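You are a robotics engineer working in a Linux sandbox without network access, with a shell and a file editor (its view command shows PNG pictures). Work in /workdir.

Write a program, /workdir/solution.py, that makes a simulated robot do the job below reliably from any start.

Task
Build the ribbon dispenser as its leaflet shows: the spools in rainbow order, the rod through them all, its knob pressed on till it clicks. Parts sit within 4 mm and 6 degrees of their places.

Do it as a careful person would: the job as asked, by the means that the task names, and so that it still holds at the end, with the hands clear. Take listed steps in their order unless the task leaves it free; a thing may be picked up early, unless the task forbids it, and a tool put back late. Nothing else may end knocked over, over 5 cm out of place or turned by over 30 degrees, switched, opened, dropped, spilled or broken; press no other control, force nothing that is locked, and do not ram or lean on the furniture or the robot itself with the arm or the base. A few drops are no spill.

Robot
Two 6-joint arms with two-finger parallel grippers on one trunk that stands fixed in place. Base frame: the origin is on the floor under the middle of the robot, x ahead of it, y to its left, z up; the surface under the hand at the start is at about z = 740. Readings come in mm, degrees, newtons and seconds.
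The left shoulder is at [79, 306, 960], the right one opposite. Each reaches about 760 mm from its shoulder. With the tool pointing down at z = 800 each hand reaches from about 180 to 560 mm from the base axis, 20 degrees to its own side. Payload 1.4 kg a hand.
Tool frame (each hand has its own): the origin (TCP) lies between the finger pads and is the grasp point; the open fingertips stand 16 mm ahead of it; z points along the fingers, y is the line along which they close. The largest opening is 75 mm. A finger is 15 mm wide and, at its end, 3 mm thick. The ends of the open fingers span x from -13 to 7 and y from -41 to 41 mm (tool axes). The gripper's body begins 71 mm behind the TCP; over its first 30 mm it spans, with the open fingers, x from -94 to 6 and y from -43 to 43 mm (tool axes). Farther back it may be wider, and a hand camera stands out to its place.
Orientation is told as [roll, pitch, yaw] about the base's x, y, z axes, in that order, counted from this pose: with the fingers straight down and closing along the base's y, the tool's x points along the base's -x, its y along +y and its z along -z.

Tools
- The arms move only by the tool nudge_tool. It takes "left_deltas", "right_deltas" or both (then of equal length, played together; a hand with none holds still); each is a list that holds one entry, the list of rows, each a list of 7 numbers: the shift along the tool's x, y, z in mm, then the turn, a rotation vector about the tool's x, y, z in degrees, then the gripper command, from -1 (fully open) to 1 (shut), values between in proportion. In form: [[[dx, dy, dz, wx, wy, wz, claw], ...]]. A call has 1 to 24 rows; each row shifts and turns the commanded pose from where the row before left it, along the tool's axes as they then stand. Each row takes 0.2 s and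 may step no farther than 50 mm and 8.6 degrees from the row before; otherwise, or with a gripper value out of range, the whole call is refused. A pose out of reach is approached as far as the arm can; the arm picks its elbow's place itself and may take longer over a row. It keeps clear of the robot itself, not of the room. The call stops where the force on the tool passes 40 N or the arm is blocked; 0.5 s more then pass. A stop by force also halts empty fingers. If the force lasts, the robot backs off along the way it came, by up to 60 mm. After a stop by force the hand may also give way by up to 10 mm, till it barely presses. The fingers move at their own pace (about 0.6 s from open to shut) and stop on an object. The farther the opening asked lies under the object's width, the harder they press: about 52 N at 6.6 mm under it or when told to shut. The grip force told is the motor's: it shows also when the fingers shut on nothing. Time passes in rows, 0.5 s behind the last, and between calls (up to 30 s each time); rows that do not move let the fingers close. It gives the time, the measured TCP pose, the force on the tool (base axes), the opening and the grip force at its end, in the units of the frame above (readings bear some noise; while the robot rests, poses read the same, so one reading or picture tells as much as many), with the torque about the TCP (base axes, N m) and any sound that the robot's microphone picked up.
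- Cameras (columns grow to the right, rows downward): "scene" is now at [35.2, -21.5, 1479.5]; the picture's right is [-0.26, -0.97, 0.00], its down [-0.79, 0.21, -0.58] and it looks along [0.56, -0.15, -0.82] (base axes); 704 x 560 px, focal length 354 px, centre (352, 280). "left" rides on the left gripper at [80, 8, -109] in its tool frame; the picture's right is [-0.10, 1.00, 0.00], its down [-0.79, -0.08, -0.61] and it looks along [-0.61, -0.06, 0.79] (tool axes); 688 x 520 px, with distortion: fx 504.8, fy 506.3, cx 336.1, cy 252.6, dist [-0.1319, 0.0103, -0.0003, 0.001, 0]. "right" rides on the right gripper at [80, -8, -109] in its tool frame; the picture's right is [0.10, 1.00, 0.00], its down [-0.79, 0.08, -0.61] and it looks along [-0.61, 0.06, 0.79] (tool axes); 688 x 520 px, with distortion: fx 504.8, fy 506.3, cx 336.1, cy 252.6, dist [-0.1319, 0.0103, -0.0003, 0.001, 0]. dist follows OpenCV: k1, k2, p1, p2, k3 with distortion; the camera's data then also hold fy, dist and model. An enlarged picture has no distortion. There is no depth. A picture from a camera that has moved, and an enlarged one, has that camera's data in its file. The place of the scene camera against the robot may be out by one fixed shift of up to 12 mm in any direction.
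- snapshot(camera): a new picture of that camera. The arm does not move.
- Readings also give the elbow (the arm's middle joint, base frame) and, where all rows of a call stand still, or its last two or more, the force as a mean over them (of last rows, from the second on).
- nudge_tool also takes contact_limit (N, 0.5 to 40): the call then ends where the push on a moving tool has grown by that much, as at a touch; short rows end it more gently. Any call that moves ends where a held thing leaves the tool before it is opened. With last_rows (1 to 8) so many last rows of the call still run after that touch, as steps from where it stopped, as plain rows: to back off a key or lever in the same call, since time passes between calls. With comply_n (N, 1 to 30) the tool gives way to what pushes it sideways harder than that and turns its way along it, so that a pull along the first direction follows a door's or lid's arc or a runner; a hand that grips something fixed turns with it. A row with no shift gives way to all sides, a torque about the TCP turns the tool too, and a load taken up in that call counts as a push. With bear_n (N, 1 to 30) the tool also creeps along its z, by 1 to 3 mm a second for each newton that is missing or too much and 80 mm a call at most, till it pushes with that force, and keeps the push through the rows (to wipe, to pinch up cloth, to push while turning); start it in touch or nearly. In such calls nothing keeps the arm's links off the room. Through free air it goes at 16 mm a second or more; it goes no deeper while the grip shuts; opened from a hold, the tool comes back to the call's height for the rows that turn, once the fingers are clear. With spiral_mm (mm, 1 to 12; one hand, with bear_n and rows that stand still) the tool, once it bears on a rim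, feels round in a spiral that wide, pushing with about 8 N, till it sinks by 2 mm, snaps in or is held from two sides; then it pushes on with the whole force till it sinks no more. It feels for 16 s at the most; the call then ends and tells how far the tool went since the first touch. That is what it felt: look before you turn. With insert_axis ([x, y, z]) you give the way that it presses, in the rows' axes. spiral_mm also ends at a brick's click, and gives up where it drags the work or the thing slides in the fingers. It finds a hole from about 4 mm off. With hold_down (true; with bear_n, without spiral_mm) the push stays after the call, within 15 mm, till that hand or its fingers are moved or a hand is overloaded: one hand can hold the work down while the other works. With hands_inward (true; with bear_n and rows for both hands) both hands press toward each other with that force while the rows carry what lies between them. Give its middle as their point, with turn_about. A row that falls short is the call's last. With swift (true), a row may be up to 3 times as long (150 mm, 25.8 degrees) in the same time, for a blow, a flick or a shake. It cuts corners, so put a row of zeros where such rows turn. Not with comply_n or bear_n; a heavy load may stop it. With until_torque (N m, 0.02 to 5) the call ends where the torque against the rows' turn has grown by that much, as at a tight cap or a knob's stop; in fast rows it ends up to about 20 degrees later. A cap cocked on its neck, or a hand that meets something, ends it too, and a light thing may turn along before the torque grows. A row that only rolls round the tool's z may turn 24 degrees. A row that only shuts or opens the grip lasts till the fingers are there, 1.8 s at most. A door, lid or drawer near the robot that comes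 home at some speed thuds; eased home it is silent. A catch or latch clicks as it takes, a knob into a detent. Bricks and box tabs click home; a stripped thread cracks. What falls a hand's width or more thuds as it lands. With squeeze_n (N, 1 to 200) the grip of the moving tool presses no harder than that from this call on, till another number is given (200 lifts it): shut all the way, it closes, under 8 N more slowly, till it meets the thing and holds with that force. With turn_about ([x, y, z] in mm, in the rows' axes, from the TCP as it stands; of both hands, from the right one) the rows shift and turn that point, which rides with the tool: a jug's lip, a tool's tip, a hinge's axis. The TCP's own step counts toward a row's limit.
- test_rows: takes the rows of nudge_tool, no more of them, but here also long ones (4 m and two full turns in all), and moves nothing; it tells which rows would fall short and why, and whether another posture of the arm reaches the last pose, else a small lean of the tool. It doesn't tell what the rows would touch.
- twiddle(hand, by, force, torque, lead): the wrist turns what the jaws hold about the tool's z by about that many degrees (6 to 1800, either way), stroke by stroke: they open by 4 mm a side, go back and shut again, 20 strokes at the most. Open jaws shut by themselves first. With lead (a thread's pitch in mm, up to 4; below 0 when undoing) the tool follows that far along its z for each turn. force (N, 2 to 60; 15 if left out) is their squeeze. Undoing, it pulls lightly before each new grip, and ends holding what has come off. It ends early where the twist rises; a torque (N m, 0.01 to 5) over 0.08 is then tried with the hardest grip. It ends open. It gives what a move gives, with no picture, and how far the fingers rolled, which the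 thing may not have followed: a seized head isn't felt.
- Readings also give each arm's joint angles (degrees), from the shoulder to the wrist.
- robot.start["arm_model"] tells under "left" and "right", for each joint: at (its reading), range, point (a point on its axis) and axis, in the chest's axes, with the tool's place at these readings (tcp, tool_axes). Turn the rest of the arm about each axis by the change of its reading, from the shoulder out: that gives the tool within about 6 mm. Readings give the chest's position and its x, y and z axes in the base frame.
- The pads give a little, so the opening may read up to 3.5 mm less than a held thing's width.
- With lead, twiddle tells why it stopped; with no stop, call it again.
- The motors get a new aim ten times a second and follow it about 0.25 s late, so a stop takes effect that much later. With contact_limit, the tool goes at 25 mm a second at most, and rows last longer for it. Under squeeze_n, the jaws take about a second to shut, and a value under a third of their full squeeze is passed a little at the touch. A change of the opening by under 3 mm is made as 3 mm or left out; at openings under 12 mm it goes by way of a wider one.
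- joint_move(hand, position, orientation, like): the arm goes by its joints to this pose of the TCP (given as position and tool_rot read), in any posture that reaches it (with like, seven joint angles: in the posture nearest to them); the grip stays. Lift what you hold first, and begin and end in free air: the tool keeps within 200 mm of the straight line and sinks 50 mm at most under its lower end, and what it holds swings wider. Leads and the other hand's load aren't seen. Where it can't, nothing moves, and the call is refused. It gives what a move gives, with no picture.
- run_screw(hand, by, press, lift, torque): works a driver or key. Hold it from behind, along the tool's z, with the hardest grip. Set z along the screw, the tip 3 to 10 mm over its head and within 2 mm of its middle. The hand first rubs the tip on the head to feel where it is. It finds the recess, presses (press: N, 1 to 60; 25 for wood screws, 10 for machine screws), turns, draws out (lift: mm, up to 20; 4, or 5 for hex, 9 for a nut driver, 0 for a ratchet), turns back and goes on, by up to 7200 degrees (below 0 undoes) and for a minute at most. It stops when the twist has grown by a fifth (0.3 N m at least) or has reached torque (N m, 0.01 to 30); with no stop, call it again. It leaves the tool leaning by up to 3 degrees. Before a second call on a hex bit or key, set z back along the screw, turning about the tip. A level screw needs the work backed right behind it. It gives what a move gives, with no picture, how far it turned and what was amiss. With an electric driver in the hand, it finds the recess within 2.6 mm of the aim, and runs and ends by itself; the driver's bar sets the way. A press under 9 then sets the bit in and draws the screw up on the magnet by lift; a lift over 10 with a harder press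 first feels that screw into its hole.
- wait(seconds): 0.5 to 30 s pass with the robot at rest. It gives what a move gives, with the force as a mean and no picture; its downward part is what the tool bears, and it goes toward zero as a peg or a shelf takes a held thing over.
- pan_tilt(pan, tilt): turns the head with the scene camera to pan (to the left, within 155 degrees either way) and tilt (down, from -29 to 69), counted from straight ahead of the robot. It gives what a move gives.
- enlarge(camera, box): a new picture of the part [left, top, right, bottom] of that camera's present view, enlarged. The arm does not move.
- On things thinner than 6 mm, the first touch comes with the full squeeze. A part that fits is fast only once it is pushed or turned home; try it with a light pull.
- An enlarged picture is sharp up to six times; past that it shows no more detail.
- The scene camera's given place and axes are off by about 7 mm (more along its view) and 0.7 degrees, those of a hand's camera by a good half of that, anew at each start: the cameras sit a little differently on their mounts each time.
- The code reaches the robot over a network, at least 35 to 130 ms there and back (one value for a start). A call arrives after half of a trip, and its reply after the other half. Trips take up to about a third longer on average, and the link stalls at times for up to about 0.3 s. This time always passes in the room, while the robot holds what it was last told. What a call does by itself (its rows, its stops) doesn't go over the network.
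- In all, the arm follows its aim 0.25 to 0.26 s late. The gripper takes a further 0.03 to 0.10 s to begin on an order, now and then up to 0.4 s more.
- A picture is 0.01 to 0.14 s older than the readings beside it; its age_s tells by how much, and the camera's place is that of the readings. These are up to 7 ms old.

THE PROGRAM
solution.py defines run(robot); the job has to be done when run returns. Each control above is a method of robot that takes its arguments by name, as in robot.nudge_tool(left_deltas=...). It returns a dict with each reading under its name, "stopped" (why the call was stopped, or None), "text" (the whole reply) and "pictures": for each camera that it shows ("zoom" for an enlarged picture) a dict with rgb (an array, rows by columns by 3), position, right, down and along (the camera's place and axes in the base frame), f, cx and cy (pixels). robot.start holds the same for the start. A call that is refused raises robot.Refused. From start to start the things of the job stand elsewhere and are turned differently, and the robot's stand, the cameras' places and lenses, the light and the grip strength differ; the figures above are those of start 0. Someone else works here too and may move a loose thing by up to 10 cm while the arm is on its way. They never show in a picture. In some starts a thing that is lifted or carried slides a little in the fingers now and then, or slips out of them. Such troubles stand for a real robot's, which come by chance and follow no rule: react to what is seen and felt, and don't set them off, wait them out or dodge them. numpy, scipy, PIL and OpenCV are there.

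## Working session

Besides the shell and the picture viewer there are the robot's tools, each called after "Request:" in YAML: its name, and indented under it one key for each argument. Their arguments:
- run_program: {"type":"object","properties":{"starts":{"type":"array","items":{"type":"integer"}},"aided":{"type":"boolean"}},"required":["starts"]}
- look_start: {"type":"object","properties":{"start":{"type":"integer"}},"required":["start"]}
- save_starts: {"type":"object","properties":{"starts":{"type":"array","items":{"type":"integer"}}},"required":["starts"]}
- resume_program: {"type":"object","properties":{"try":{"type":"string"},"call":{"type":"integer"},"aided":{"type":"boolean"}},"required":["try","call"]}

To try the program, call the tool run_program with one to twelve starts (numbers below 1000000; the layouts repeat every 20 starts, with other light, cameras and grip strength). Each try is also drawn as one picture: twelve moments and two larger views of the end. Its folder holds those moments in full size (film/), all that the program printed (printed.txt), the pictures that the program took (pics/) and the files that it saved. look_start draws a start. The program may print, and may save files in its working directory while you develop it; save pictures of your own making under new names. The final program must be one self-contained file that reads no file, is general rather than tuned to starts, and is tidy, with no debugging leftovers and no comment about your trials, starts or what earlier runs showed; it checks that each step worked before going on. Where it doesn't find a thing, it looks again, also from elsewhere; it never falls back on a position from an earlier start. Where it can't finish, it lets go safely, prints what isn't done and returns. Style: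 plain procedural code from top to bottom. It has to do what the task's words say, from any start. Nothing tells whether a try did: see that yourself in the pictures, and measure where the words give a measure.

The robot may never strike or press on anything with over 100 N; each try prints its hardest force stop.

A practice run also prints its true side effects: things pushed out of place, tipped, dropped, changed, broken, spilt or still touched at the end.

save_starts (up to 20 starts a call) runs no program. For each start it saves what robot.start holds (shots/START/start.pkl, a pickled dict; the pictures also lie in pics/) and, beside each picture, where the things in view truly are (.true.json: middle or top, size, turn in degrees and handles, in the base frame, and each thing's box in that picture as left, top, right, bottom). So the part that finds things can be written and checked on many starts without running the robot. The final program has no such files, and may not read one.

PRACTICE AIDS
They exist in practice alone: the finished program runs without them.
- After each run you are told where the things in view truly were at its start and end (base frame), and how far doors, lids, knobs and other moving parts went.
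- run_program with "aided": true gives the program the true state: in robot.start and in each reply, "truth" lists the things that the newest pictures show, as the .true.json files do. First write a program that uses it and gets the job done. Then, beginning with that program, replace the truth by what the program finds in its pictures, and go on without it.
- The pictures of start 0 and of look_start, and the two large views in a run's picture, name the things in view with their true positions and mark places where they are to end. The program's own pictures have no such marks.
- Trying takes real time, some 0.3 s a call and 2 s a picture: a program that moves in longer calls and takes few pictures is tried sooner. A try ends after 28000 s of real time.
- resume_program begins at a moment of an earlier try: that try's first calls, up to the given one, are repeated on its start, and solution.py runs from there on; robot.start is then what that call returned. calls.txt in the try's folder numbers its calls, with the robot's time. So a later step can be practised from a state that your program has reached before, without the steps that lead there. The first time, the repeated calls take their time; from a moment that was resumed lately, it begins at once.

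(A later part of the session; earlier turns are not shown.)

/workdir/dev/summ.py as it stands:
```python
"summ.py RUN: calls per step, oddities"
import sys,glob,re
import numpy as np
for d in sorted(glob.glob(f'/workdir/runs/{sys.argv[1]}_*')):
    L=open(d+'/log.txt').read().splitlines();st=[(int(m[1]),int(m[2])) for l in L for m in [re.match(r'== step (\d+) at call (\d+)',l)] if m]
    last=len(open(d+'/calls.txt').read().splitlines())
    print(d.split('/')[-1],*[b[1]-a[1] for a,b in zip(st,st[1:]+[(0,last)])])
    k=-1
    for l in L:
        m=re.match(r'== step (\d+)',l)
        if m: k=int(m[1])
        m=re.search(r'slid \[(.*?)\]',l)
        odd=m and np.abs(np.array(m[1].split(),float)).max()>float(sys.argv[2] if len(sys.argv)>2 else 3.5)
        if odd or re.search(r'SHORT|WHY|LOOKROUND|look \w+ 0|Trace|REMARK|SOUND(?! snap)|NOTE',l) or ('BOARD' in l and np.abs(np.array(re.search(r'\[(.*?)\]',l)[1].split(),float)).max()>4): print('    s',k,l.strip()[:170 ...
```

Request:
run_program:
  starts: [143,151,154,158,140,145,147,148,152,153,156,159]

```text
start 143: the program ran to its end; ended at 988 s after 928 calls; force stops 0; side effects: none; picture: runs/031_start143/film.png
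truly, at the start (base frame, mm): wooden end plate middle [445.0, 290.0, 788.0], turned -90.0 degrees; wooden end plate middle [445.0, 245.0, 788.0], turned -90.0 degrees; white divider middle [490.0, 190.0, 783.0], turned -90.0 degrees; white divider middle [490.0, 145.0, 783.0], turned -90.0 degrees; white divider middle [490.0, 100.0, 783.0], turned -90.0 degrees; white divider middle [395.0, 190.0, 783.0], turned -90.0 degrees; white divider middle [395.0, 145.0, 783.0], turned -90.0 degrees; red satin spool middle [390.0, -340.0, 774.0], turned 180.0 degrees; orange satin spool middle [490.0, -270.0, 774.0], turned 180.0 degrees; yellow satin spool middle [390.0, -410.0, 774.0], turned 180.0 degrees; green satin spool middle [490.0, -410.0, 774.0], turned 180.0 degrees; blue satin spool middle [390.0, -270.0, 774.0], turned 180.0 degrees; purple satin spool middle [490.0, -340.0, 774.0], turned 180.0 degrees; wooden spool rod middle [285.0, -79.0, 762.0], turned -16.0 degrees; teal notched rail middle [310.0, -335.0, 756.0], turned -90.0 degrees; teal notched rail middle [260.0, -335.0, 756.0], turned -90.0 degrees
truly, at the end (base frame, mm): wooden end plate middle [420.0, 21.0, 796.0], turned -90.0 degrees; wooden end plate middle [420.0, -161.0, 796.0], turned -90.0 degrees; white divider middle [421.0, -10.0, 791.0], turned -90.0 degrees; white divider middle [420.0, -40.0, 791.0], turned -90.0 degrees; white divider middle [421.0, -70.0, 791.0], turned -90.0 degrees; white divider middle [421.0, -100.0, 791.0], turned -90.0 degrees; white divider middle [421.0, -130.0, 791.0], turned -90.0 degrees; red satin spool middle [421.0, 5.0, 794.0], turned 0.0 degrees; orange satin spool middle [421.0, -27.0, 794.0], turned 0.0 degrees; yellow satin spool middle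 [422.0, -54.0, 794.0], turned 0.0 degrees; green satin spool middle [421.0, -86.0, 794.0], turned -2.0 degrees; blue satin spool middle [420.0, -116.0, 794.0], turned -2.0 degrees; purple satin spool middle [420.0, -146.0, 794.0], turned -180.0 degrees; wooden spool rod middle [420.0, -75.0, 793.0], turned -5.0 degrees; teal notched rail middle [383.0, -70.0, 828.0], turned 90.0 degrees; teal notched rail middle [457.0, -70.0, 828.0], turned -90.0 degrees
The ribbon dispenser is built.

start 151: the program ran to its end; ended at 1151 s after 1028 calls; force stops 0; side effects: none; picture: runs/031_start151/film.png
truly, at the start (base frame, mm): wooden end plate middle [545.0, 340.0, 788.0], turned -90.0 degrees; wooden end plate middle [545.0, 295.0, 788.0], turned -90.0 degrees; white divider middle [590.0, 240.0, 783.0], turned -90.0 degrees; white divider middle [590.0, 195.0, 783.0], turned -90.0 degrees; white divider middle [590.0, 150.0, 783.0], turned -90.0 degrees; white divider middle [495.0, 240.0, 783.0], turned -90.0 degrees; white divider middle [495.0, 195.0, 783.0], turned -90.0 degrees; red satin spool middle [490.0, -290.0, 774.0], turned 180.0 degrees; orange satin spool middle [590.0, -220.0, 774.0], turned 180.0 degrees; yellow satin spool middle [490.0, -360.0, 774.0], turned 180.0 degrees; blue satin spool middle [490.0, -220.0, 774.0], turned 180.0 degrees; purple satin spool middle [590.0, -290.0, 774.0], turned 180.0 degrees; wooden spool rod middle [385.0, -29.0, 762.0], turned -16.0 degrees; teal notched rail middle [410.0, -285.0, 756.0], turned -90.0 degrees; teal notched rail middle [328.0, -271.0, 756.0], turned -89.0 degrees; teal end knob middle [410.0, 180.0, 758.0], turned -89.0 degrees
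truly, at the end (base frame, mm): wooden end plate middle [521.0, 71.0, 796.0], turned -90.0 degrees; wooden end plate middle [520.0, -111.0, 796.0], turned -91.0 degrees; white divider middle [521.0, 40.0, 791.0], turned -90.0 degrees; white divider middle [521.0, 10.0, 791.0], turned -90.0 degrees; white divider middle [520.0, -20.0, 791.0], turned -90.0 degrees; white divider middle [520.0, -50.0, 791.0], turned -90.0 degrees; white divider middle [520.0, -80.0, 791.0], turned -90.0 degrees; red satin spool middle [518.0, 55.0, 794.0], turned 0.0 degrees; orange satin spool middle [522.0, 26.0, 794.0], turned 0.0 degrees; yellow satin spool middle [518.0, -4.0, 794.0], turned 0.0 degrees; green satin spool middle [519.0, -34.0, 794.0], turned 0.0 degrees; blue satin spool middle [519.0, -63.0, 794.0], turned 0.0 degrees; purple satin spool middle [519.0, -95.0, 794.0], turned 0.0 degrees; wooden spool rod middle [520.0, -24.0, 793.0], turned 0.0 degrees; teal notched rail middle [483.0, -20.0, 828.0], turned 90.0 degrees; teal notched rail middle [557.0, -21.0, 828.0], turned -90.0 degrees
lookround 65 ('plate', 'wood')
The ribbon dispenser is built.

start 154: the program ran to its end; ended at 1044 s after 991 calls; force stops 0; side effects: none; picture: runs/031_start154/film.png
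truly, at the start (base frame, mm): wooden end plate middle [445.0, 290.0, 788.0], turned -90.0 degrees; wooden end plate middle [445.0, 245.0, 788.0], turned -90.0 degrees; white divider middle [490.0, 190.0, 783.0], turned -90.0 degrees; white divider middle [490.0, 145.0, 783.0], turned -90.0 degrees; white divider middle [490.0, 100.0, 783.0], turned -90.0 degrees; white divider middle [395.0, 190.0, 783.0], turned -90.0 degrees; white divider middle [395.0, 145.0, 783.0], turned -90.0 degrees; red satin spool middle [390.0, -340.0, 774.0], turned 180.0 degrees; orange satin spool middle [490.0, -270.0, 774.0], turned 180.0 degrees; yellow satin spool middle [390.0, -410.0, 774.0], turned 180.0 degrees; green satin spool middle [490.0, -410.0, 774.0], turned 180.0 degrees; blue satin spool middle [390.0, -270.0, 774.0], turned 180.0 degrees; purple satin spool middle [490.0, -340.0, 774.0], turned 180.0 degrees; wooden spool rod middle [285.0, -79.0, 762.0], turned -16.0 degrees; teal notched rail middle [334.0, -386.0, 756.0], turned 84.0 degrees; teal notched rail middle [260.0, -335.0, 756.0], turned -90.0 degrees
truly, at the end (base frame, mm): wooden end plate middle [421.0, 21.0, 796.0], turned -90.0 degrees; wooden end plate middle [420.0, -161.0, 796.0], turned -90.0 degrees; white divider middle [421.0, -10.0, 791.0], turned -90.0 degrees; white divider middle [420.0, -40.0, 791.0], turned -90.0 degrees; white divider middle [420.0, -70.0, 791.0], turned -90.0 degrees; white divider middle [420.0, -100.0, 791.0], turned -90.0 degrees; white divider middle [420.0, -130.0, 791.0], turned -90.0 degrees; red satin spool middle [421.0, 6.0, 794.0], turned 0.0 degrees; orange satin spool middle [420.0, -25.0, 795.0], turned 0.0 degrees; yellow satin spool middle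 [421.0, -55.0, 794.0], turned 0.0 degrees; green satin spool middle [422.0, -85.0, 794.0], turned 0.0 degrees; blue satin spool middle [420.0, -116.0, 795.0], turned 180.0 degrees; purple satin spool middle [421.0, -146.0, 794.0], turned -1.0 degrees; wooden spool rod middle [421.0, -74.0, 793.0], turned -1.0 degrees; teal notched rail middle [383.0, -70.0, 828.0], turned -90.0 degrees; teal notched rail middle [457.0, -70.0, 828.0], turned -90.0 degrees
lookround 438 ('spool', 'red')
The ribbon dispenser is built.

start 158: the program ran to its end; ended at 1133 s after 1002 calls; force stops 0; side effects: none; picture: runs/031_start158/film.png
truly, at the start (base frame, mm): wooden end plate middle [395.0, 290.0, 788.0], turned -90.0 degrees; wooden end plate middle [395.0, 245.0, 788.0], turned -90.0 degrees; white divider middle [440.0, 145.0, 783.0], turned -90.0 degrees; white divider middle [440.0, 100.0, 783.0], turned -90.0 degrees; white divider middle [345.0, 190.0, 783.0], turned -90.0 degrees; white divider middle [345.0, 145.0, 783.0], turned -90.0 degrees; red satin spool middle [340.0, -340.0, 774.0], turned 180.0 degrees; orange satin spool middle [440.0, -270.0, 774.0], turned 180.0 degrees; yellow satin spool middle [340.0, -410.0, 774.0], turned 180.0 degrees; green satin spool middle [440.0, -410.0, 774.0], turned 180.0 degrees; blue satin spool middle [340.0, -270.0, 774.0], turned 180.0 degrees; purple satin spool middle [440.0, -340.0, 774.0], turned 180.0 degrees; wooden spool rod middle [235.0, -79.0, 762.0], turned -16.0 degrees; teal notched rail middle [183.0, -395.0, 756.0], turned 88.0 degrees; teal notched rail middle [210.0, -335.0, 756.0], turned -90.0 degrees; teal end knob middle [260.0, 130.0, 758.0], turned -89.0 degrees
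truly, at the end (base frame, mm): wooden end plate middle [371.0, 21.0, 796.0], turned -90.0 degrees; wooden end plate middle [371.0, -161.0, 796.0], turned -90.0 degrees; white divider middle [370.0, -11.0, 791.0], turned -90.0 degrees; white divider middle [370.0, -40.0, 791.0], turned -90.0 degrees; white divider middle [370.0, -71.0, 791.0], turned -90.0 degrees; white divider middle [370.0, -101.0, 791.0], turned -90.0 degrees; white divider middle [371.0, -130.0, 791.0], turned -90.0 degrees; red satin spool middle [369.0, 4.0, 794.0], turned -180.0 degrees; orange satin spool middle [371.0, -24.0, 794.0], turned 180.0 degrees; yellow satin spool middle [370.0, -57.0, 794.0], turned -1.0 degrees; green satin spool middle [371.0, -86.0, 795.0], turned 0.0 degrees; blue satin spool middle [371.0, -116.0, 795.0], turned 180.0 degrees; purple satin spool middle [371.0, -147.0, 794.0], turned -2.0 degrees; wooden spool rod middle [371.0, -74.0, 793.0], turned 0.0 degrees; teal notched rail middle [334.0, -70.0, 828.0], turned 90.0 degrees; teal notched rail middle [407.0, -70.0, 828.0], turned 90.0 degrees
lookround 804 ('rail', 'teal')
The ribbon dispenser is built.

start 140: the program ran to its end; ended at 1075 s after 1023 calls; force stops 1, the hardest at 40 N; side effects: none; picture: runs/031_start140/film.png
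truly, at the start (base frame, mm): wooden end plate middle [445.0, 240.0, 788.0], turned -90.0 degrees; wooden end plate middle [445.0, 195.0, 788.0], turned -90.0 degrees; white divider middle [490.0, 140.0, 783.0], turned -90.0 degrees; white divider middle [490.0, 95.0, 783.0], turned -90.0 degrees; white divider middle [490.0, 50.0, 783.0], turned -90.0 degrees; white divider middle [395.0, 140.0, 783.0], turned -90.0 degrees; white divider middle [395.0, 95.0, 783.0], turned -90.0 degrees; red satin spool middle [390.0, -390.0, 774.0], turned 180.0 degrees; orange satin spool middle [490.0, -320.0, 774.0], turned 180.0 degrees; yellow satin spool middle [390.0, -460.0, 774.0], turned 180.0 degrees; green satin spool middle [490.0, -460.0, 774.0], turned 180.0 degrees; blue satin spool middle [390.0, -320.0, 774.0], turned 180.0 degrees; purple satin spool middle [490.0, -390.0, 774.0], turned 180.0 degrees; wooden spool rod middle [285.0, -129.0, 762.0], turned -16.0 degrees; teal notched rail middle [310.0, -385.0, 756.0], turned -90.0 degrees; teal notched rail middle [260.0, -385.0, 756.0], turned -90.0 degrees
truly, at the end (base frame, mm): wooden end plate middle [420.0, -29.0, 796.0], turned -90.0 degrees; wooden end plate middle [421.0, -211.0, 796.0], turned -90.0 degrees; white divider middle [420.0, -60.0, 791.0], turned -90.0 degrees; white divider middle [420.0, -90.0, 791.0], turned -90.0 degrees; white divider middle [421.0, -120.0, 791.0], turned -90.0 degrees; white divider middle [421.0, -150.0, 791.0], turned -90.0 degrees; white divider middle [421.0, -180.0, 791.0], turned -90.0 degrees; red satin spool middle [422.0, -46.0, 794.0], turned 0.0 degrees; orange satin spool middle [420.0, -76.0, 795.0], turned 180.0 degrees; yellow satin spool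 middle [421.0, -106.0, 794.0], turned 0.0 degrees; green satin spool middle [420.0, -136.0, 795.0], turned 0.0 degrees; blue satin spool middle [422.0, -164.0, 794.0], turned 0.0 degrees; purple satin spool middle [421.0, -196.0, 794.0], turned 0.0 degrees; wooden spool rod middle [421.0, -124.0, 793.0], turned 0.0 degrees; teal notched rail middle [384.0, -120.0, 828.0], turned -90.0 degrees; teal notched rail middle [457.0, -120.0, 828.0], turned -90.0 degrees
The ribbon dispenser is built.

start 145: the program ran to its end; ended at 948 s after 877 calls; force stops 0; side effects: none; picture: runs/031_start145/film.png
truly, at the start (base frame, mm): wooden end plate middle [395.0, 340.0, 788.0], turned -90.0 degrees; wooden end plate middle [395.0, 295.0, 788.0], turned -90.0 degrees; white divider middle [440.0, 240.0, 783.0], turned -90.0 degrees; white divider middle [440.0, 195.0, 783.0], turned -90.0 degrees; white divider middle [440.0, 150.0, 783.0], turned -90.0 degrees; white divider middle [345.0, 240.0, 783.0], turned -90.0 degrees; white divider middle [345.0, 195.0, 783.0], turned -90.0 degrees; red satin spool middle [340.0, -290.0, 774.0], turned 180.0 degrees; orange satin spool middle [440.0, -220.0, 774.0], turned 180.0 degrees; yellow satin spool middle [340.0, -360.0, 774.0], turned 180.0 degrees; green satin spool middle [440.0, -360.0, 774.0], turned 180.0 degrees; blue satin spool middle [340.0, -220.0, 774.0], turned 180.0 degrees; purple satin spool middle [440.0, -290.0, 774.0], turned 180.0 degrees; wooden spool rod middle [235.0, -29.0, 762.0], turned -16.0 degrees; teal notched rail middle [260.0, -285.0, 756.0], turned -90.0 degrees; teal notched rail middle [210.0, -285.0, 756.0], turned -90.0 degrees
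truly, at the end (base frame, mm): wooden end plate middle [370.0, 71.0, 796.0], turned -90.0 degrees; wooden end plate middle [370.0, -111.0, 796.0], turned -90.0 degrees; white divider middle [371.0, 40.0, 791.0], turned -90.0 degrees; white divider middle [371.0, 10.0, 791.0], turned -90.0 degrees; white divider middle [370.0, -20.0, 791.0], turned -90.0 degrees; white divider middle [370.0, -50.0, 791.0], turned -90.0 degrees; white divider middle [370.0, -80.0, 791.0], turned -90.0 degrees; red satin spool middle [370.0, 56.0, 794.0], turned 179.0 degrees; orange satin spool middle [371.0, 27.0, 794.0], turned 0.0 degrees; yellow satin spool middle [370.0, -5.0, 795.0], turned -1.0 degrees; green satin spool middle [370.0, -34.0, 795.0], turned 180.0 degrees; blue satin spool middle [371.0, -65.0, 795.0], turned 0.0 degrees; purple satin spool middle [369.0, -95.0, 794.0], turned 180.0 degrees; wooden spool rod middle [370.0, -25.0, 793.0], turned 0.0 degrees; teal notched rail middle [333.0, -20.0, 828.0], turned -90.0 degrees; teal notched rail middle [407.0, -20.0, 828.0], turned 90.0 degrees
The ribbon dispenser is built.

start 147: the program ran to its end; ended at 974 s after 885 calls; force stops 0; side effects: none; picture: runs/031_start147/film.png
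truly, at the start (base frame, mm): wooden end plate middle [395.0, 340.0, 788.0], turned -90.0 degrees; wooden end plate middle [395.0, 295.0, 788.0], turned -90.0 degrees; white divider middle [440.0, 240.0, 783.0], turned -90.0 degrees; white divider middle [440.0, 195.0, 783.0], turned -90.0 degrees; white divider middle [440.0, 150.0, 783.0], turned -90.0 degrees; white divider middle [345.0, 240.0, 783.0], turned -90.0 degrees; white divider middle [345.0, 195.0, 783.0], turned -90.0 degrees; red satin spool middle [340.0, -290.0, 774.0], turned 180.0 degrees; orange satin spool middle [440.0, -220.0, 774.0], turned 180.0 degrees; yellow satin spool middle [340.0, -360.0, 774.0], turned 180.0 degrees; green satin spool middle [440.0, -360.0, 774.0], turned 180.0 degrees; blue satin spool middle [340.0, -220.0, 774.0], turned 180.0 degrees; purple satin spool middle [440.0, -290.0, 774.0], turned 180.0 degrees; wooden spool rod middle [235.0, -29.0, 762.0], turned -16.0 degrees; teal notched rail middle [260.0, -285.0, 756.0], turned -90.0 degrees; teal notched rail middle [210.0, -285.0, 756.0], turned -90.0 degrees
truly, at the end (base frame, mm): wooden end plate middle [370.0, 71.0, 796.0], turned -90.0 degrees; wooden end plate middle [370.0, -111.0, 796.0], turned -90.0 degrees; white divider middle [371.0, 40.0, 791.0], turned -90.0 degrees; white divider middle [370.0, 10.0, 791.0], turned -90.0 degrees; white divider middle [370.0, -20.0, 791.0], turned -90.0 degrees; white divider middle [370.0, -50.0, 791.0], turned -90.0 degrees; white divider middle [371.0, -80.0, 791.0], turned -90.0 degrees; red satin spool middle [370.0, 56.0, 794.0], turned 179.0 degrees; orange satin spool middle [371.0, 23.0, 794.0], turned 179.0 degrees; yellow satin spool middle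 [372.0, -6.0, 794.0], turned 0.0 degrees; green satin spool middle [372.0, -34.0, 794.0], turned 0.0 degrees; blue satin spool middle [371.0, -64.0, 795.0], turned -180.0 degrees; purple satin spool middle [370.0, -96.0, 794.0], turned -2.0 degrees; wooden spool rod middle [370.0, -24.0, 793.0], turned 180.0 degrees; teal notched rail middle [333.0, -20.0, 828.0], turned -90.0 degrees; teal notched rail middle [406.0, -20.0, 828.0], turned 90.0 degrees
The ribbon dispenser is built.

start 148: the program ran to its end; ended at 1012 s after 964 calls; force stops 0; side effects: none; picture: runs/031_start148/film.png
truly, at the start (base frame, mm): wooden end plate middle [395.0, 290.0, 788.0], turned -90.0 degrees; wooden end plate middle [395.0, 245.0, 788.0], turned -90.0 degrees; white divider middle [440.0, 190.0, 783.0], turned -90.0 degrees; white divider middle [440.0, 145.0, 783.0], turned -90.0 degrees; white divider middle [440.0, 100.0, 783.0], turned -90.0 degrees; white divider middle [345.0, 190.0, 783.0], turned -90.0 degrees; white divider middle [345.0, 145.0, 783.0], turned -90.0 degrees; red satin spool middle [340.0, -340.0, 774.0], turned 180.0 degrees; orange satin spool middle [440.0, -270.0, 774.0], turned 180.0 degrees; yellow satin spool middle [340.0, -410.0, 774.0], turned 180.0 degrees; green satin spool middle [440.0, -410.0, 774.0], turned 180.0 degrees; blue satin spool middle [340.0, -270.0, 774.0], turned 180.0 degrees; purple satin spool middle [440.0, -340.0, 774.0], turned 180.0 degrees; wooden spool rod middle [235.0, -79.0, 762.0], turned -16.0 degrees; teal notched rail middle [260.0, -335.0, 756.0], turned -90.0 degrees; teal notched rail middle [210.0, -335.0, 756.0], turned -90.0 degrees
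truly, at the end (base frame, mm): wooden end plate middle [371.0, 21.0, 796.0], turned -90.0 degrees; wooden end plate middle [371.0, -161.0, 796.0], turned -90.0 degrees; white divider middle [371.0, -10.0, 791.0], turned -90.0 degrees; white divider middle [371.0, -40.0, 791.0], turned -90.0 degrees; white divider middle [370.0, -70.0, 791.0], turned -90.0 degrees; white divider middle [371.0, -100.0, 791.0], turned -90.0 degrees; white divider middle [371.0, -130.0, 791.0], turned -90.0 degrees; red satin spool middle [371.0, 3.0, 794.0], turned -2.0 degrees; orange satin spool middle [371.0, -25.0, 794.0], turned 0.0 degrees; yellow satin spool middle [371.0, -56.0, 794.0], turned 0.0 degrees; green satin spool middle [371.0, -84.0, 794.0], turned 2.0 degrees; blue satin spool middle [371.0, -116.0, 795.0], turned -180.0 degrees; purple satin spool middle [370.0, -146.0, 794.0], turned 0.0 degrees; wooden spool rod middle [371.0, -74.0, 793.0], turned 0.0 degrees; teal notched rail middle [334.0, -70.0, 828.0], turned -90.0 degrees; teal notched rail middle [407.0, -70.0, 828.0], turned -90.0 degrees
The ribbon dispenser is built.

start 152: the program ran to its end; ended at 1008 s after 953 calls; force stops 0; side effects: none; picture: runs/031_start152/film.png
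truly, at the start (base frame, mm): wooden end plate middle [445.0, 340.0, 788.0], turned -90.0 degrees; wooden end plate middle [445.0, 295.0, 788.0], turned -90.0 degrees; white divider middle [490.0, 240.0, 783.0], turned -90.0 degrees; white divider middle [490.0, 195.0, 783.0], turned -90.0 degrees; white divider middle [490.0, 150.0, 783.0], turned -90.0 degrees; white divider middle [395.0, 240.0, 783.0], turned -90.0 degrees; white divider middle [395.0, 195.0, 783.0], turned -90.0 degrees; red satin spool middle [390.0, -290.0, 774.0], turned 180.0 degrees; orange satin spool middle [490.0, -220.0, 774.0], turned 180.0 degrees; yellow satin spool middle [390.0, -360.0, 774.0], turned 180.0 degrees; green satin spool middle [490.0, -360.0, 774.0], turned 180.0 degrees; blue satin spool middle [390.0, -220.0, 774.0], turned 180.0 degrees; purple satin spool middle [490.0, -290.0, 774.0], turned 180.0 degrees; wooden spool rod middle [285.0, -29.0, 762.0], turned -16.0 degrees; teal notched rail middle [310.0, -285.0, 756.0], turned -90.0 degrees; teal notched rail middle [260.0, -285.0, 756.0], turned -90.0 degrees
truly, at the end (base frame, mm): wooden end plate middle [421.0, 71.0, 796.0], turned -90.0 degrees; wooden end plate middle [421.0, -111.0, 796.0], turned -90.0 degrees; white divider middle [421.0, 40.0, 791.0], turned -90.0 degrees; white divider middle [420.0, 10.0, 791.0], turned -90.0 degrees; white divider middle [421.0, -20.0, 791.0], turned -90.0 degrees; white divider middle [420.0, -50.0, 791.0], turned -90.0 degrees; white divider middle [420.0, -80.0, 791.0], turned -90.0 degrees; red satin spool middle [421.0, 56.0, 794.0], turned 179.0 degrees; orange satin spool middle [422.0, 27.0, 794.0], turned 0.0 degrees; yellow satin spool middle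 [422.0, -4.0, 794.0], turned 0.0 degrees; green satin spool middle [421.0, -34.0, 794.0], turned 0.0 degrees; blue satin spool middle [420.0, -64.0, 794.0], turned 180.0 degrees; purple satin spool middle [421.0, -96.0, 794.0], turned -2.0 degrees; wooden spool rod middle [421.0, -24.0, 793.0], turned 0.0 degrees; teal notched rail middle [384.0, -20.0, 828.0], turned -90.0 degrees; teal notched rail middle [458.0, -20.0, 828.0], turned -90.0 degrees
The ribbon dispenser is built.

start 153: the program ran to its end; ended at 961 s after 928 calls; force stops 0; side effects: none; picture: runs/031_start153/film.png
truly, at the start (base frame, mm): wooden end plate middle [445.0, 390.0, 788.0], turned -90.0 degrees; wooden end plate middle [445.0, 345.0, 788.0], turned -90.0 degrees; white divider middle [490.0, 290.0, 783.0], turned -90.0 degrees; white divider middle [490.0, 245.0, 783.0], turned -90.0 degrees; white divider middle [490.0, 200.0, 783.0], turned -90.0 degrees; white divider middle [395.0, 290.0, 783.0], turned -90.0 degrees; white divider middle [395.0, 245.0, 783.0], turned -90.0 degrees; red satin spool middle [390.0, -240.0, 774.0], turned 180.0 degrees; orange satin spool middle [490.0, -170.0, 774.0], turned 180.0 degrees; yellow satin spool middle [390.0, -310.0, 774.0], turned 180.0 degrees; green satin spool middle [490.0, -310.0, 774.0], turned 180.0 degrees; blue satin spool middle [390.0, -170.0, 774.0], turned 180.0 degrees; purple satin spool middle [490.0, -240.0, 774.0], turned 180.0 degrees; wooden spool rod middle [285.0, 21.0, 762.0], turned -16.0 degrees; teal notched rail middle [310.0, -235.0, 756.0], turned -90.0 degrees; teal notched rail middle [260.0, -235.0, 756.0], turned -90.0 degrees
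truly, at the end (base frame, mm): wooden end plate middle [420.0, 121.0, 796.0], turned -90.0 degrees; wooden end plate middle [421.0, -61.0, 796.0], turned -90.0 degrees; white divider middle [421.0, 90.0, 791.0], turned -90.0 degrees; white divider middle [420.0, 60.0, 791.0], turned -90.0 degrees; white divider middle [421.0, 30.0, 791.0], turned -90.0 degrees; white divider middle [420.0, 0.0, 791.0], turned -90.0 degrees; white divider middle [421.0, -30.0, 791.0], turned -90.0 degrees; red satin spool middle [422.0, 105.0, 794.0], turned 0.0 degrees; orange satin spool middle [421.0, 75.0, 795.0], turned 180.0 degrees; yellow satin spool middle [421.0, 44.0, 794.0], turned -2.0 degrees; green satin spool middle [421.0, 14.0, 795.0], turned 180.0 degrees; blue satin spool middle [421.0, -15.0, 795.0], turned 180.0 degrees; purple satin spool middle [420.0, -46.0, 794.0], turned -178.0 degrees; wooden spool rod middle [420.0, 26.0, 793.0], turned 0.0 degrees; teal notched rail middle [384.0, 29.0, 828.0], turned -90.0 degrees; teal notched rail middle [457.0, 30.0, 828.0], turned -90.0 degrees
The ribbon dispenser is built.

start 156: the program ran to its end; ended at 932 s after 922 calls; force stops 0; side effects: none; picture: runs/031_start156/film.png
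truly, at the start (base frame, mm): wooden end plate middle [445.0, 340.0, 788.0], turned -90.0 degrees; wooden end plate middle [445.0, 295.0, 788.0], turned -90.0 degrees; white divider middle [490.0, 240.0, 783.0], turned -90.0 degrees; white divider middle [490.0, 195.0, 783.0], turned -90.0 degrees; white divider middle [490.0, 150.0, 783.0], turned -90.0 degrees; white divider middle [395.0, 240.0, 783.0], turned -90.0 degrees; white divider middle [395.0, 195.0, 783.0], turned -90.0 degrees; red satin spool middle [390.0, -290.0, 774.0], turned 180.0 degrees; orange satin spool middle [490.0, -220.0, 774.0], turned 180.0 degrees; yellow satin spool middle [390.0, -360.0, 774.0], turned 180.0 degrees; green satin spool middle [490.0, -360.0, 774.0], turned 180.0 degrees; blue satin spool middle [390.0, -220.0, 774.0], turned 180.0 degrees; purple satin spool middle [490.0, -290.0, 774.0], turned 180.0 degrees; wooden spool rod middle [285.0, -29.0, 762.0], turned -16.0 degrees; teal notched rail middle [310.0, -285.0, 756.0], turned -90.0 degrees; teal notched rail middle [260.0, -285.0, 756.0], turned -90.0 degrees
truly, at the end (base frame, mm): wooden end plate middle [420.0, 71.0, 796.0], turned -90.0 degrees; wooden end plate middle [420.0, -111.0, 796.0], turned -90.0 degrees; white divider middle [421.0, 40.0, 791.0], turned -90.0 degrees; white divider middle [421.0, 10.0, 791.0], turned -90.0 degrees; white divider middle [420.0, -20.0, 791.0], turned -90.0 degrees; white divider middle [421.0, -50.0, 791.0], turned -90.0 degrees; white divider middle [421.0, -80.0, 791.0], turned -90.0 degrees; red satin spool middle [421.0, 56.0, 794.0], turned 178.0 degrees; orange satin spool middle [421.0, 25.0, 795.0], turned 180.0 degrees; yellow satin spool middle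 [421.0, -6.0, 794.0], turned -1.0 degrees; green satin spool middle [421.0, -34.0, 794.0], turned 0.0 degrees; blue satin spool middle [421.0, -66.0, 795.0], turned 0.0 degrees; purple satin spool middle [421.0, -95.0, 794.0], turned 0.0 degrees; wooden spool rod middle [420.0, -24.0, 793.0], turned 0.0 degrees; teal notched rail middle [383.0, -20.0, 828.0], turned 90.0 degrees; teal notched rail middle [457.0, -20.0, 828.0], turned -90.0 degrees
The ribbon dispenser is built.

start 159: the program ran to its end; ended at 1091 s after 965 calls; force stops 0; side effects: none; picture: runs/031_start159/film.png
truly, at the start (base frame, mm): wooden end plate middle [445.0, 240.0, 788.0], turned -90.0 degrees; wooden end plate middle [445.0, 195.0, 788.0], turned -90.0 degrees; white divider middle [490.0, 140.0, 783.0], turned -90.0 degrees; white divider middle [490.0, 95.0, 783.0], turned -90.0 degrees; white divider middle [490.0, 50.0, 783.0], turned -90.0 degrees; white divider middle [395.0, 140.0, 783.0], turned -90.0 degrees; white divider middle [395.0, 95.0, 783.0], turned -90.0 degrees; red satin spool middle [390.0, -390.0, 774.0], turned 180.0 degrees; orange satin spool middle [490.0, -320.0, 774.0], turned 180.0 degrees; yellow satin spool middle [390.0, -460.0, 774.0], turned 180.0 degrees; green satin spool middle [490.0, -460.0, 774.0], turned 180.0 degrees; blue satin spool middle [390.0, -320.0, 774.0], turned 180.0 degrees; purple satin spool middle [490.0, -390.0, 774.0], turned 180.0 degrees; wooden spool rod middle [285.0, -129.0, 762.0], turned -16.0 degrees; teal notched rail middle [310.0, -385.0, 756.0], turned -90.0 degrees; teal notched rail middle [260.0, -385.0, 756.0], turned -90.0 degrees
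truly, at the end (base frame, mm): wooden end plate middle [420.0, -29.0, 796.0], turned -90.0 degrees; wooden end plate middle [421.0, -211.0, 796.0], turned -90.0 degrees; white divider middle [421.0, -60.0, 791.0], turned -90.0 degrees; white divider middle [420.0, -90.0, 791.0], turned -90.0 degrees; white divider middle [421.0, -120.0, 791.0], turned -90.0 degrees; white divider middle [420.0, -150.0, 791.0], turned -90.0 degrees; white divider middle [420.0, -180.0, 791.0], turned -90.0 degrees; red satin spool middle [421.0, -46.0, 794.0], turned 0.0 degrees; orange satin spool middle [421.0, -76.0, 794.0], turned -1.0 degrees; yellow satin spool middle [420.0, -104.0, 794.0], turned 0.0 degrees; green satin spool middle [420.0, -135.0, 795.0], turned 0.0 degrees; blue satin spool middle [421.0, -165.0, 795.0], turned 0.0 degrees; purple satin spool middle [419.0, -196.0, 794.0], turned 0.0 degrees; wooden spool rod middle [420.0, -125.0, 793.0], turned 0.0 degrees; teal notched rail middle [383.0, -120.0, 828.0], turned -90.0 degrees; teal notched rail middle [457.0, -120.0, 828.0], turned -90.0 degrees
lookround 288 ('divider', 'white')
The ribbon dispenser is built.
```

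```bash
cd /workdir; python3 dev/summ.py 031 5 | cut -c1-220 | head -90
```

```text
031_start140 102 41 53 55 45 47 39 54 45 50 56 48 56 53 94 78 51 30
    s 0 #101 look held 1 q0.85 m[0.86 0.83] at [0.2 -90.7 98.0 -0.4 -1.2 0.0] slid [1.8 -0.0 6.0 -0.0 -2.1 -0.2] w5.0 F[2 0 0]
    s 9 #528 look held 1 q0.76 m[0.71 0.79] at [-0.3 11.8 129.2 4.3 -0.2 0.1] slid [1.8 0.1 5.7 -0.2 -4.3 -0.5] w55.1 F[-2 -1 0]
    s 13 #770 look held 0 q0.43 m[0.00] at [-0.2 -2.1 48.2 -1.1 -0.0 -0.0] slid [-0.0 0.0 -0.0 -0.0 0.0 -0.0] w22.4 F[2 -0 -1]
    s 14 #831 REMARK stopped in row 3 (left hand): the force on the tool passed its limit at 40 N (the readings are from after the stop); the commanded pose is now the measured on
    s 14 #831 SHORT left[417 -16 803 -90 1 -41]->[406 -109 812 -106 12 -56] right[420 -224 798 -89 0 5]->[416 -105 834 -84 3 33]
    s 14 NOTE no click
031_start143 80 41 36 40 42 39 49 55 58 56 56 54 48 47 65 62 52 22
    s 10 #565 look held 1 q0.90 m[0.81 0.71] at [4.4 -4.1 45.6 2.8 -0.3 3.6] slid [-1.4 -3.6 15.4 -2.2 -2.7 -3.1] w55.2 F[-0 -0 1]
    s 10 #569 look held 1 q0.80 m[0.81 0.70] at [1.7 -0.7 46.4 9.0 -1.6 -1.8] slid [-3.6 -1.9 2.6 -0.1 -7.2 -1.0] w55.2 F[-1 1 -1]
    s 13 #727 look held 0 q0.00 m[0.00] at [-0.4 -1.5 47.5 -0.6 0.1 -0.1] slid [0.0 0.0 -0.0 0.0 0.0 0.0] w22.7 F[-1 -1 -1]
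    s 15 #835 look held 1 q0.90 m[0.64 0.64] at [37.3 5.2 84.4 -1.2 -0.2 -0.1] slid [-6.0 0.1 0.4 0.6 -0.1 -0.1] w5.0 F[-3 -2 2]
031_start145 36 40 44 44 43 43 40 51 52 57 50 53 49 47 56 69 47 28
031_start147 43 36 40 40 55 43 40 48 46 50 49 46 54 64 59 61 53 28
031_start148 91 41 36 48 46 42 43 52 52 53 53 53 58 51 61 78 60 18
031_start151 36 64 40 36 43 45 43 51 52 64 53 49 59 54 76 152 67 18
    s -1 NOTE forget plate [25 360 42]
    s 1 #65 LOOKROUND ('plate', 'wood')
    s 1 #85 look free 0 q0.18 m[1.00 0.79 0.78] at [0.0 91.0 8.0 0.0 0.0 0.0] tool [-275.3 448.6 242.0] w74.5 F[-0 0 1]
    s 1 #85 look free 0 q0.18 m[1.00 0.79 0.78] at [0.0 91.0 8.0 0.0 0.0 0.0] tool [-275.3 448.6 242.0] w74.5 F[-0 0 1]
    s 12 #652 look held 0 q0.44 m[0.62 0.75] at [0.7 -75.5 48.8 0.2 0.8 -0.3] slid [0.0 0.0 0.0 0.0 0.0 -0.0] w56.0 F[-2 -1 1]
031_start152 44 42 51 36 39 55 49 51 53 56 56 53 63 54 60 60 73 28
031_start153 51 43 40 36 42 39 47 66 52 56 53 52 49 60 82 52 50 28
031_start154 80 51 49 49 39 43 40 83 56 53 56 46 50 50 85 57 54 22
    s 7 NOTE not seated red spool [0.6 -7.8 4.6 -11.8 0.1 -0.3]
    s 7 #438 LOOKROUND ('spool', 'red')
031_start156 52 39 43 40 46 39 43 48 58 54 50 42 56 51 67 78 66 22
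031_start158 40 43 47 38 39 60 39 52 46 59 53 46 57 47 55 54 177 24
    s 16 #804 LOOKROUND ('rail', 'teal')
    s 16 #830 look free 0 q0.37 m[1.00 0.74 0.67] at [-37.0 0.0 72.0 0.0 0.0 0.0] tool [-116.0 592.9 199.2] w74.6 F[-1 -1 0]
    s 16 #830 look free 0 q0.37 m[1.00 0.74 0.67] at [-37.0 0.0 72.0 0.0 0.0 0.0] tool [-116.0 592.9 199.2] w74.6 F[-1 -1 0]
    s 16 #838 WHY right hand would fall short: row 11 (row 11: the arm would meet the robot's body; short by 8.0 mm and 0.0 degrees; no clear posture reaches the last p
    s 16 #839 SHORT right[189 -392 875 88 22 -1]->[188 -394 823 88 22 -1]
031_start159 80 41 45 45 71 41 51 52 57 57 56 46 60 47 64 60 48 18
    s 4 NOTE not seated white divider [-4.2 4.3 4.2 3.2 0.0 0.0]
    s 4 #288 LOOKROUND ('divider', 'white')
```

```bash
cd /workdir; st(){ awk "/== step $2 /{f=1} /== step $(($2+1)) /{f=0} f" runs/$1/log.txt | sed 's/look held 1//' | cut -c1-190; }; st 031_start140 14; awk '$1>=812 && $1<=840' runs/031_start140/trace.txt | cut -c1-220
```

```text
== step 14 at call 770 clock 820.3 real 1404
  #770 take left teal knob cost 0.0 [-111 208 22 -87 -0 -45] -> [0 116 58 -90 -0 -45]
   #773 look free 1 q0.82 m[0.73] at [-110.3 200.8 12.4 0.6 0.0 0.5] tool [-0.2 11.1 62.0] w37.6 F[-0 0 1]
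   #776 look free 1 q0.86 m[0.70] at [-110.0 201.2 12.4 0.8 0.0 0.3] tool [0.2 7.9 37.0] w37.6 F[-0 -0 0]
   #779 look free 1 q0.84 m[0.70] at [-109.9 201.5 12.5 1.1 0.0 0.5] tool [-0.9 8.9 34.3] w37.6 F[-0 -0 0]
   #782 look free 1 q0.92 m[0.64] at [-110.0 200.9 12.3 1.1 0.0 0.1] tool [0.2 8.7 11.5] w37.6 F[-0 0 0]
   #789  q0.88 m[0.73] at [1.0 132.3 119.9 0.2 -0.3 -0.4] slid [-0.6 0.1 0.1 0.3 -0.0 0.3] w22.8 F[-2 1 -1]
   #792  q0.90 m[0.68] at [-0.5 130.5 48.5 -0.0 -0.1 0.2] slid [0.0 0.1 -0.1 0.1 -0.2 0.1] w22.8 F[-2 1 1]
   #795  q0.91 m[0.72] at [-0.2 110.6 47.2 0.0 -0.2 0.1] slid [0.1 0.1 -0.1 0.3 -0.2 0.3] w22.8 F[-1 1 1]
   #831 REMARK stopped in row 3 (left hand): the force on the tool passed its limit at 40 N (the readings are from after the stop); the commanded pose is now the measured one 
   #831 SHORT left[417 -16 803 -90 1 -41]->[406 -109 812 -106 12 -56] right[420 -224 798 -89 0 5]->[416 -105 834 -84 3 33]
   NOTE no click
   #864 look free 1 q0.89 m[0.70] at [-0.2 109.1 47.6 -0.5 -0.0 0.3] tool [2.0 1.7 45.7] w34.6 F[1 -0 -1]
813 nudge 859.0 l4,r4 [420.7 -13.0 802.4][1.6 -42.8 -90.5]F[-3.4 17.1 11.5]w22.4 g52.0 | [420.5 -221.3 799.6][0.2 8.3 -90.1]F[-1.4 -15.7 0.5]w22.8 g52.0 |
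815 nudge 860.5 l4,r4 [420.5 -14.1 802.8][1.6 -42.6 -90.8]F[-2.5 17.0 12.6]w22.4 g52.0 | [420.4 -221.0 799.1][0.5 8.4 -90.2]F[-7.0 -15.1 3.5]w22.8 g52.3 |
817 nudge 862.0 l4,r4 [420.4 -14.6 802.6][1.7 -42.7 -90.8]F[-2.9 20.2 14.0]w22.4 g52.8 | [420.6 -220.5 799.1][0.5 8.3 -90.2]F[-1.3 -19.3 2.9]w22.8 g52.1 |
819 nudge 863.4 l4,r4 [420.6 -15.2 802.7][1.5 -42.5 -90.6]F[-5.7 23.2 15.9]w22.4 g51.7 | [421.0 -220.1 798.9][0.5 8.3 -90.1]F[-5.1 -21.1 4.5]w22.8 g52.3 |
821 nudge 864.9 l4,r4 [420.6 -15.7 802.6][1.5 -42.5 -90.4]F[-6.1 24.7 15.8]w22.4 g51.9 | [421.2 -219.7 798.9][0.5 8.4 -90.1]F[-3.3 -21.5 3.8]w22.8 g52.7 |
823 nudge 866.4 l4,r4 [420.6 -16.5 802.0][1.5 -42.6 -90.3]F[-4.2 24.9 18.2]w22.8 g51.8 | [421.1 -219.0 799.0][0.6 8.5 -90.2]F[-1.8 -25.0 5.5]w22.8 g51.6 |
825 nudge 867.9 l4,r4 [420.9 -17.8 801.4][1.4 -42.8 -90.5]F[-6.5 26.5 19.6]w22.4 g52.2 | [421.0 -218.5 798.9][0.6 8.5 -90.3]F[-3.0 -25.7 6.3]w22.8 g51.9 |
827 nudge 869.3 l4,r4 [421.0 -18.3 801.3][1.5 -42.7 -90.5]F[-5.6 28.1 19.5]w22.4 g51.7 | [421.6 -217.9 799.0][0.4 8.4 -90.4]F[-3.4 -28.2 7.4]w22.8 g51.5 |
829 nudge 870.8 l4,r4 [420.8 -18.8 801.3][1.4 -42.5 -90.5]F[-5.9 29.6 19.7]w22.4 g52.0 | [421.3 -217.1 798.8][0.4 8.4 -90.2]F[-4.1 -30.2 9.0]w22.8 g51.9 |
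831 nudge 872.0 l4,r4 [417.2 -16.2 802.6][0.8 -40.9 -90.2]F[1.1 1.0 0.3]w22.8 g52.2 | [419.7 -224.1 798.4][0.5 5.0 -89.2]F[0.1 -1.0 -0.5]w22.8 g51.8 |
833 nudge 873.7 l5,r5 [420.1 -15.7 799.6][1.7 -42.4 -90.9]F[0.1 1.6 2.9]w22.8 g52.0 | [420.7 -223.2 798.7][0.4 8.4 -89.8]F[-1.4 -2.4 0.6]w22.8 g52.3 |
835 nudge 875.2 l4,r4 [420.4 -14.9 799.8][2.1 -42.9 -91.3]F[-1.2 3.5 1.8]w22.8 g52.3 | [421.2 -221.8 799.4][0.6 8.9 -89.8]F[0.5 -5.0 0.8]w22.8 g52.0 |
837 nudge 876.6 l4,r4 [420.5 -15.1 800.0][2.1 -42.7 -91.2]F[0.6 4.5 4.0]w22.8 g52.0 | [420.9 -221.0 799.4][0.7 9.0 -89.9]F[1.2 -6.5 0.8]w22.8 g52.4 |
839 nudge 878.1 l4,r4 [420.4 -15.1 800.2][2.1 -42.7 -91.1]F[-1.0 7.3 2.4]w22.8 g51.9 | [420.7 -220.2 799.6][0.7 9.0 -89.9]F[-0.7 -8.4 -0.7]w22.8 g51.7 |
```

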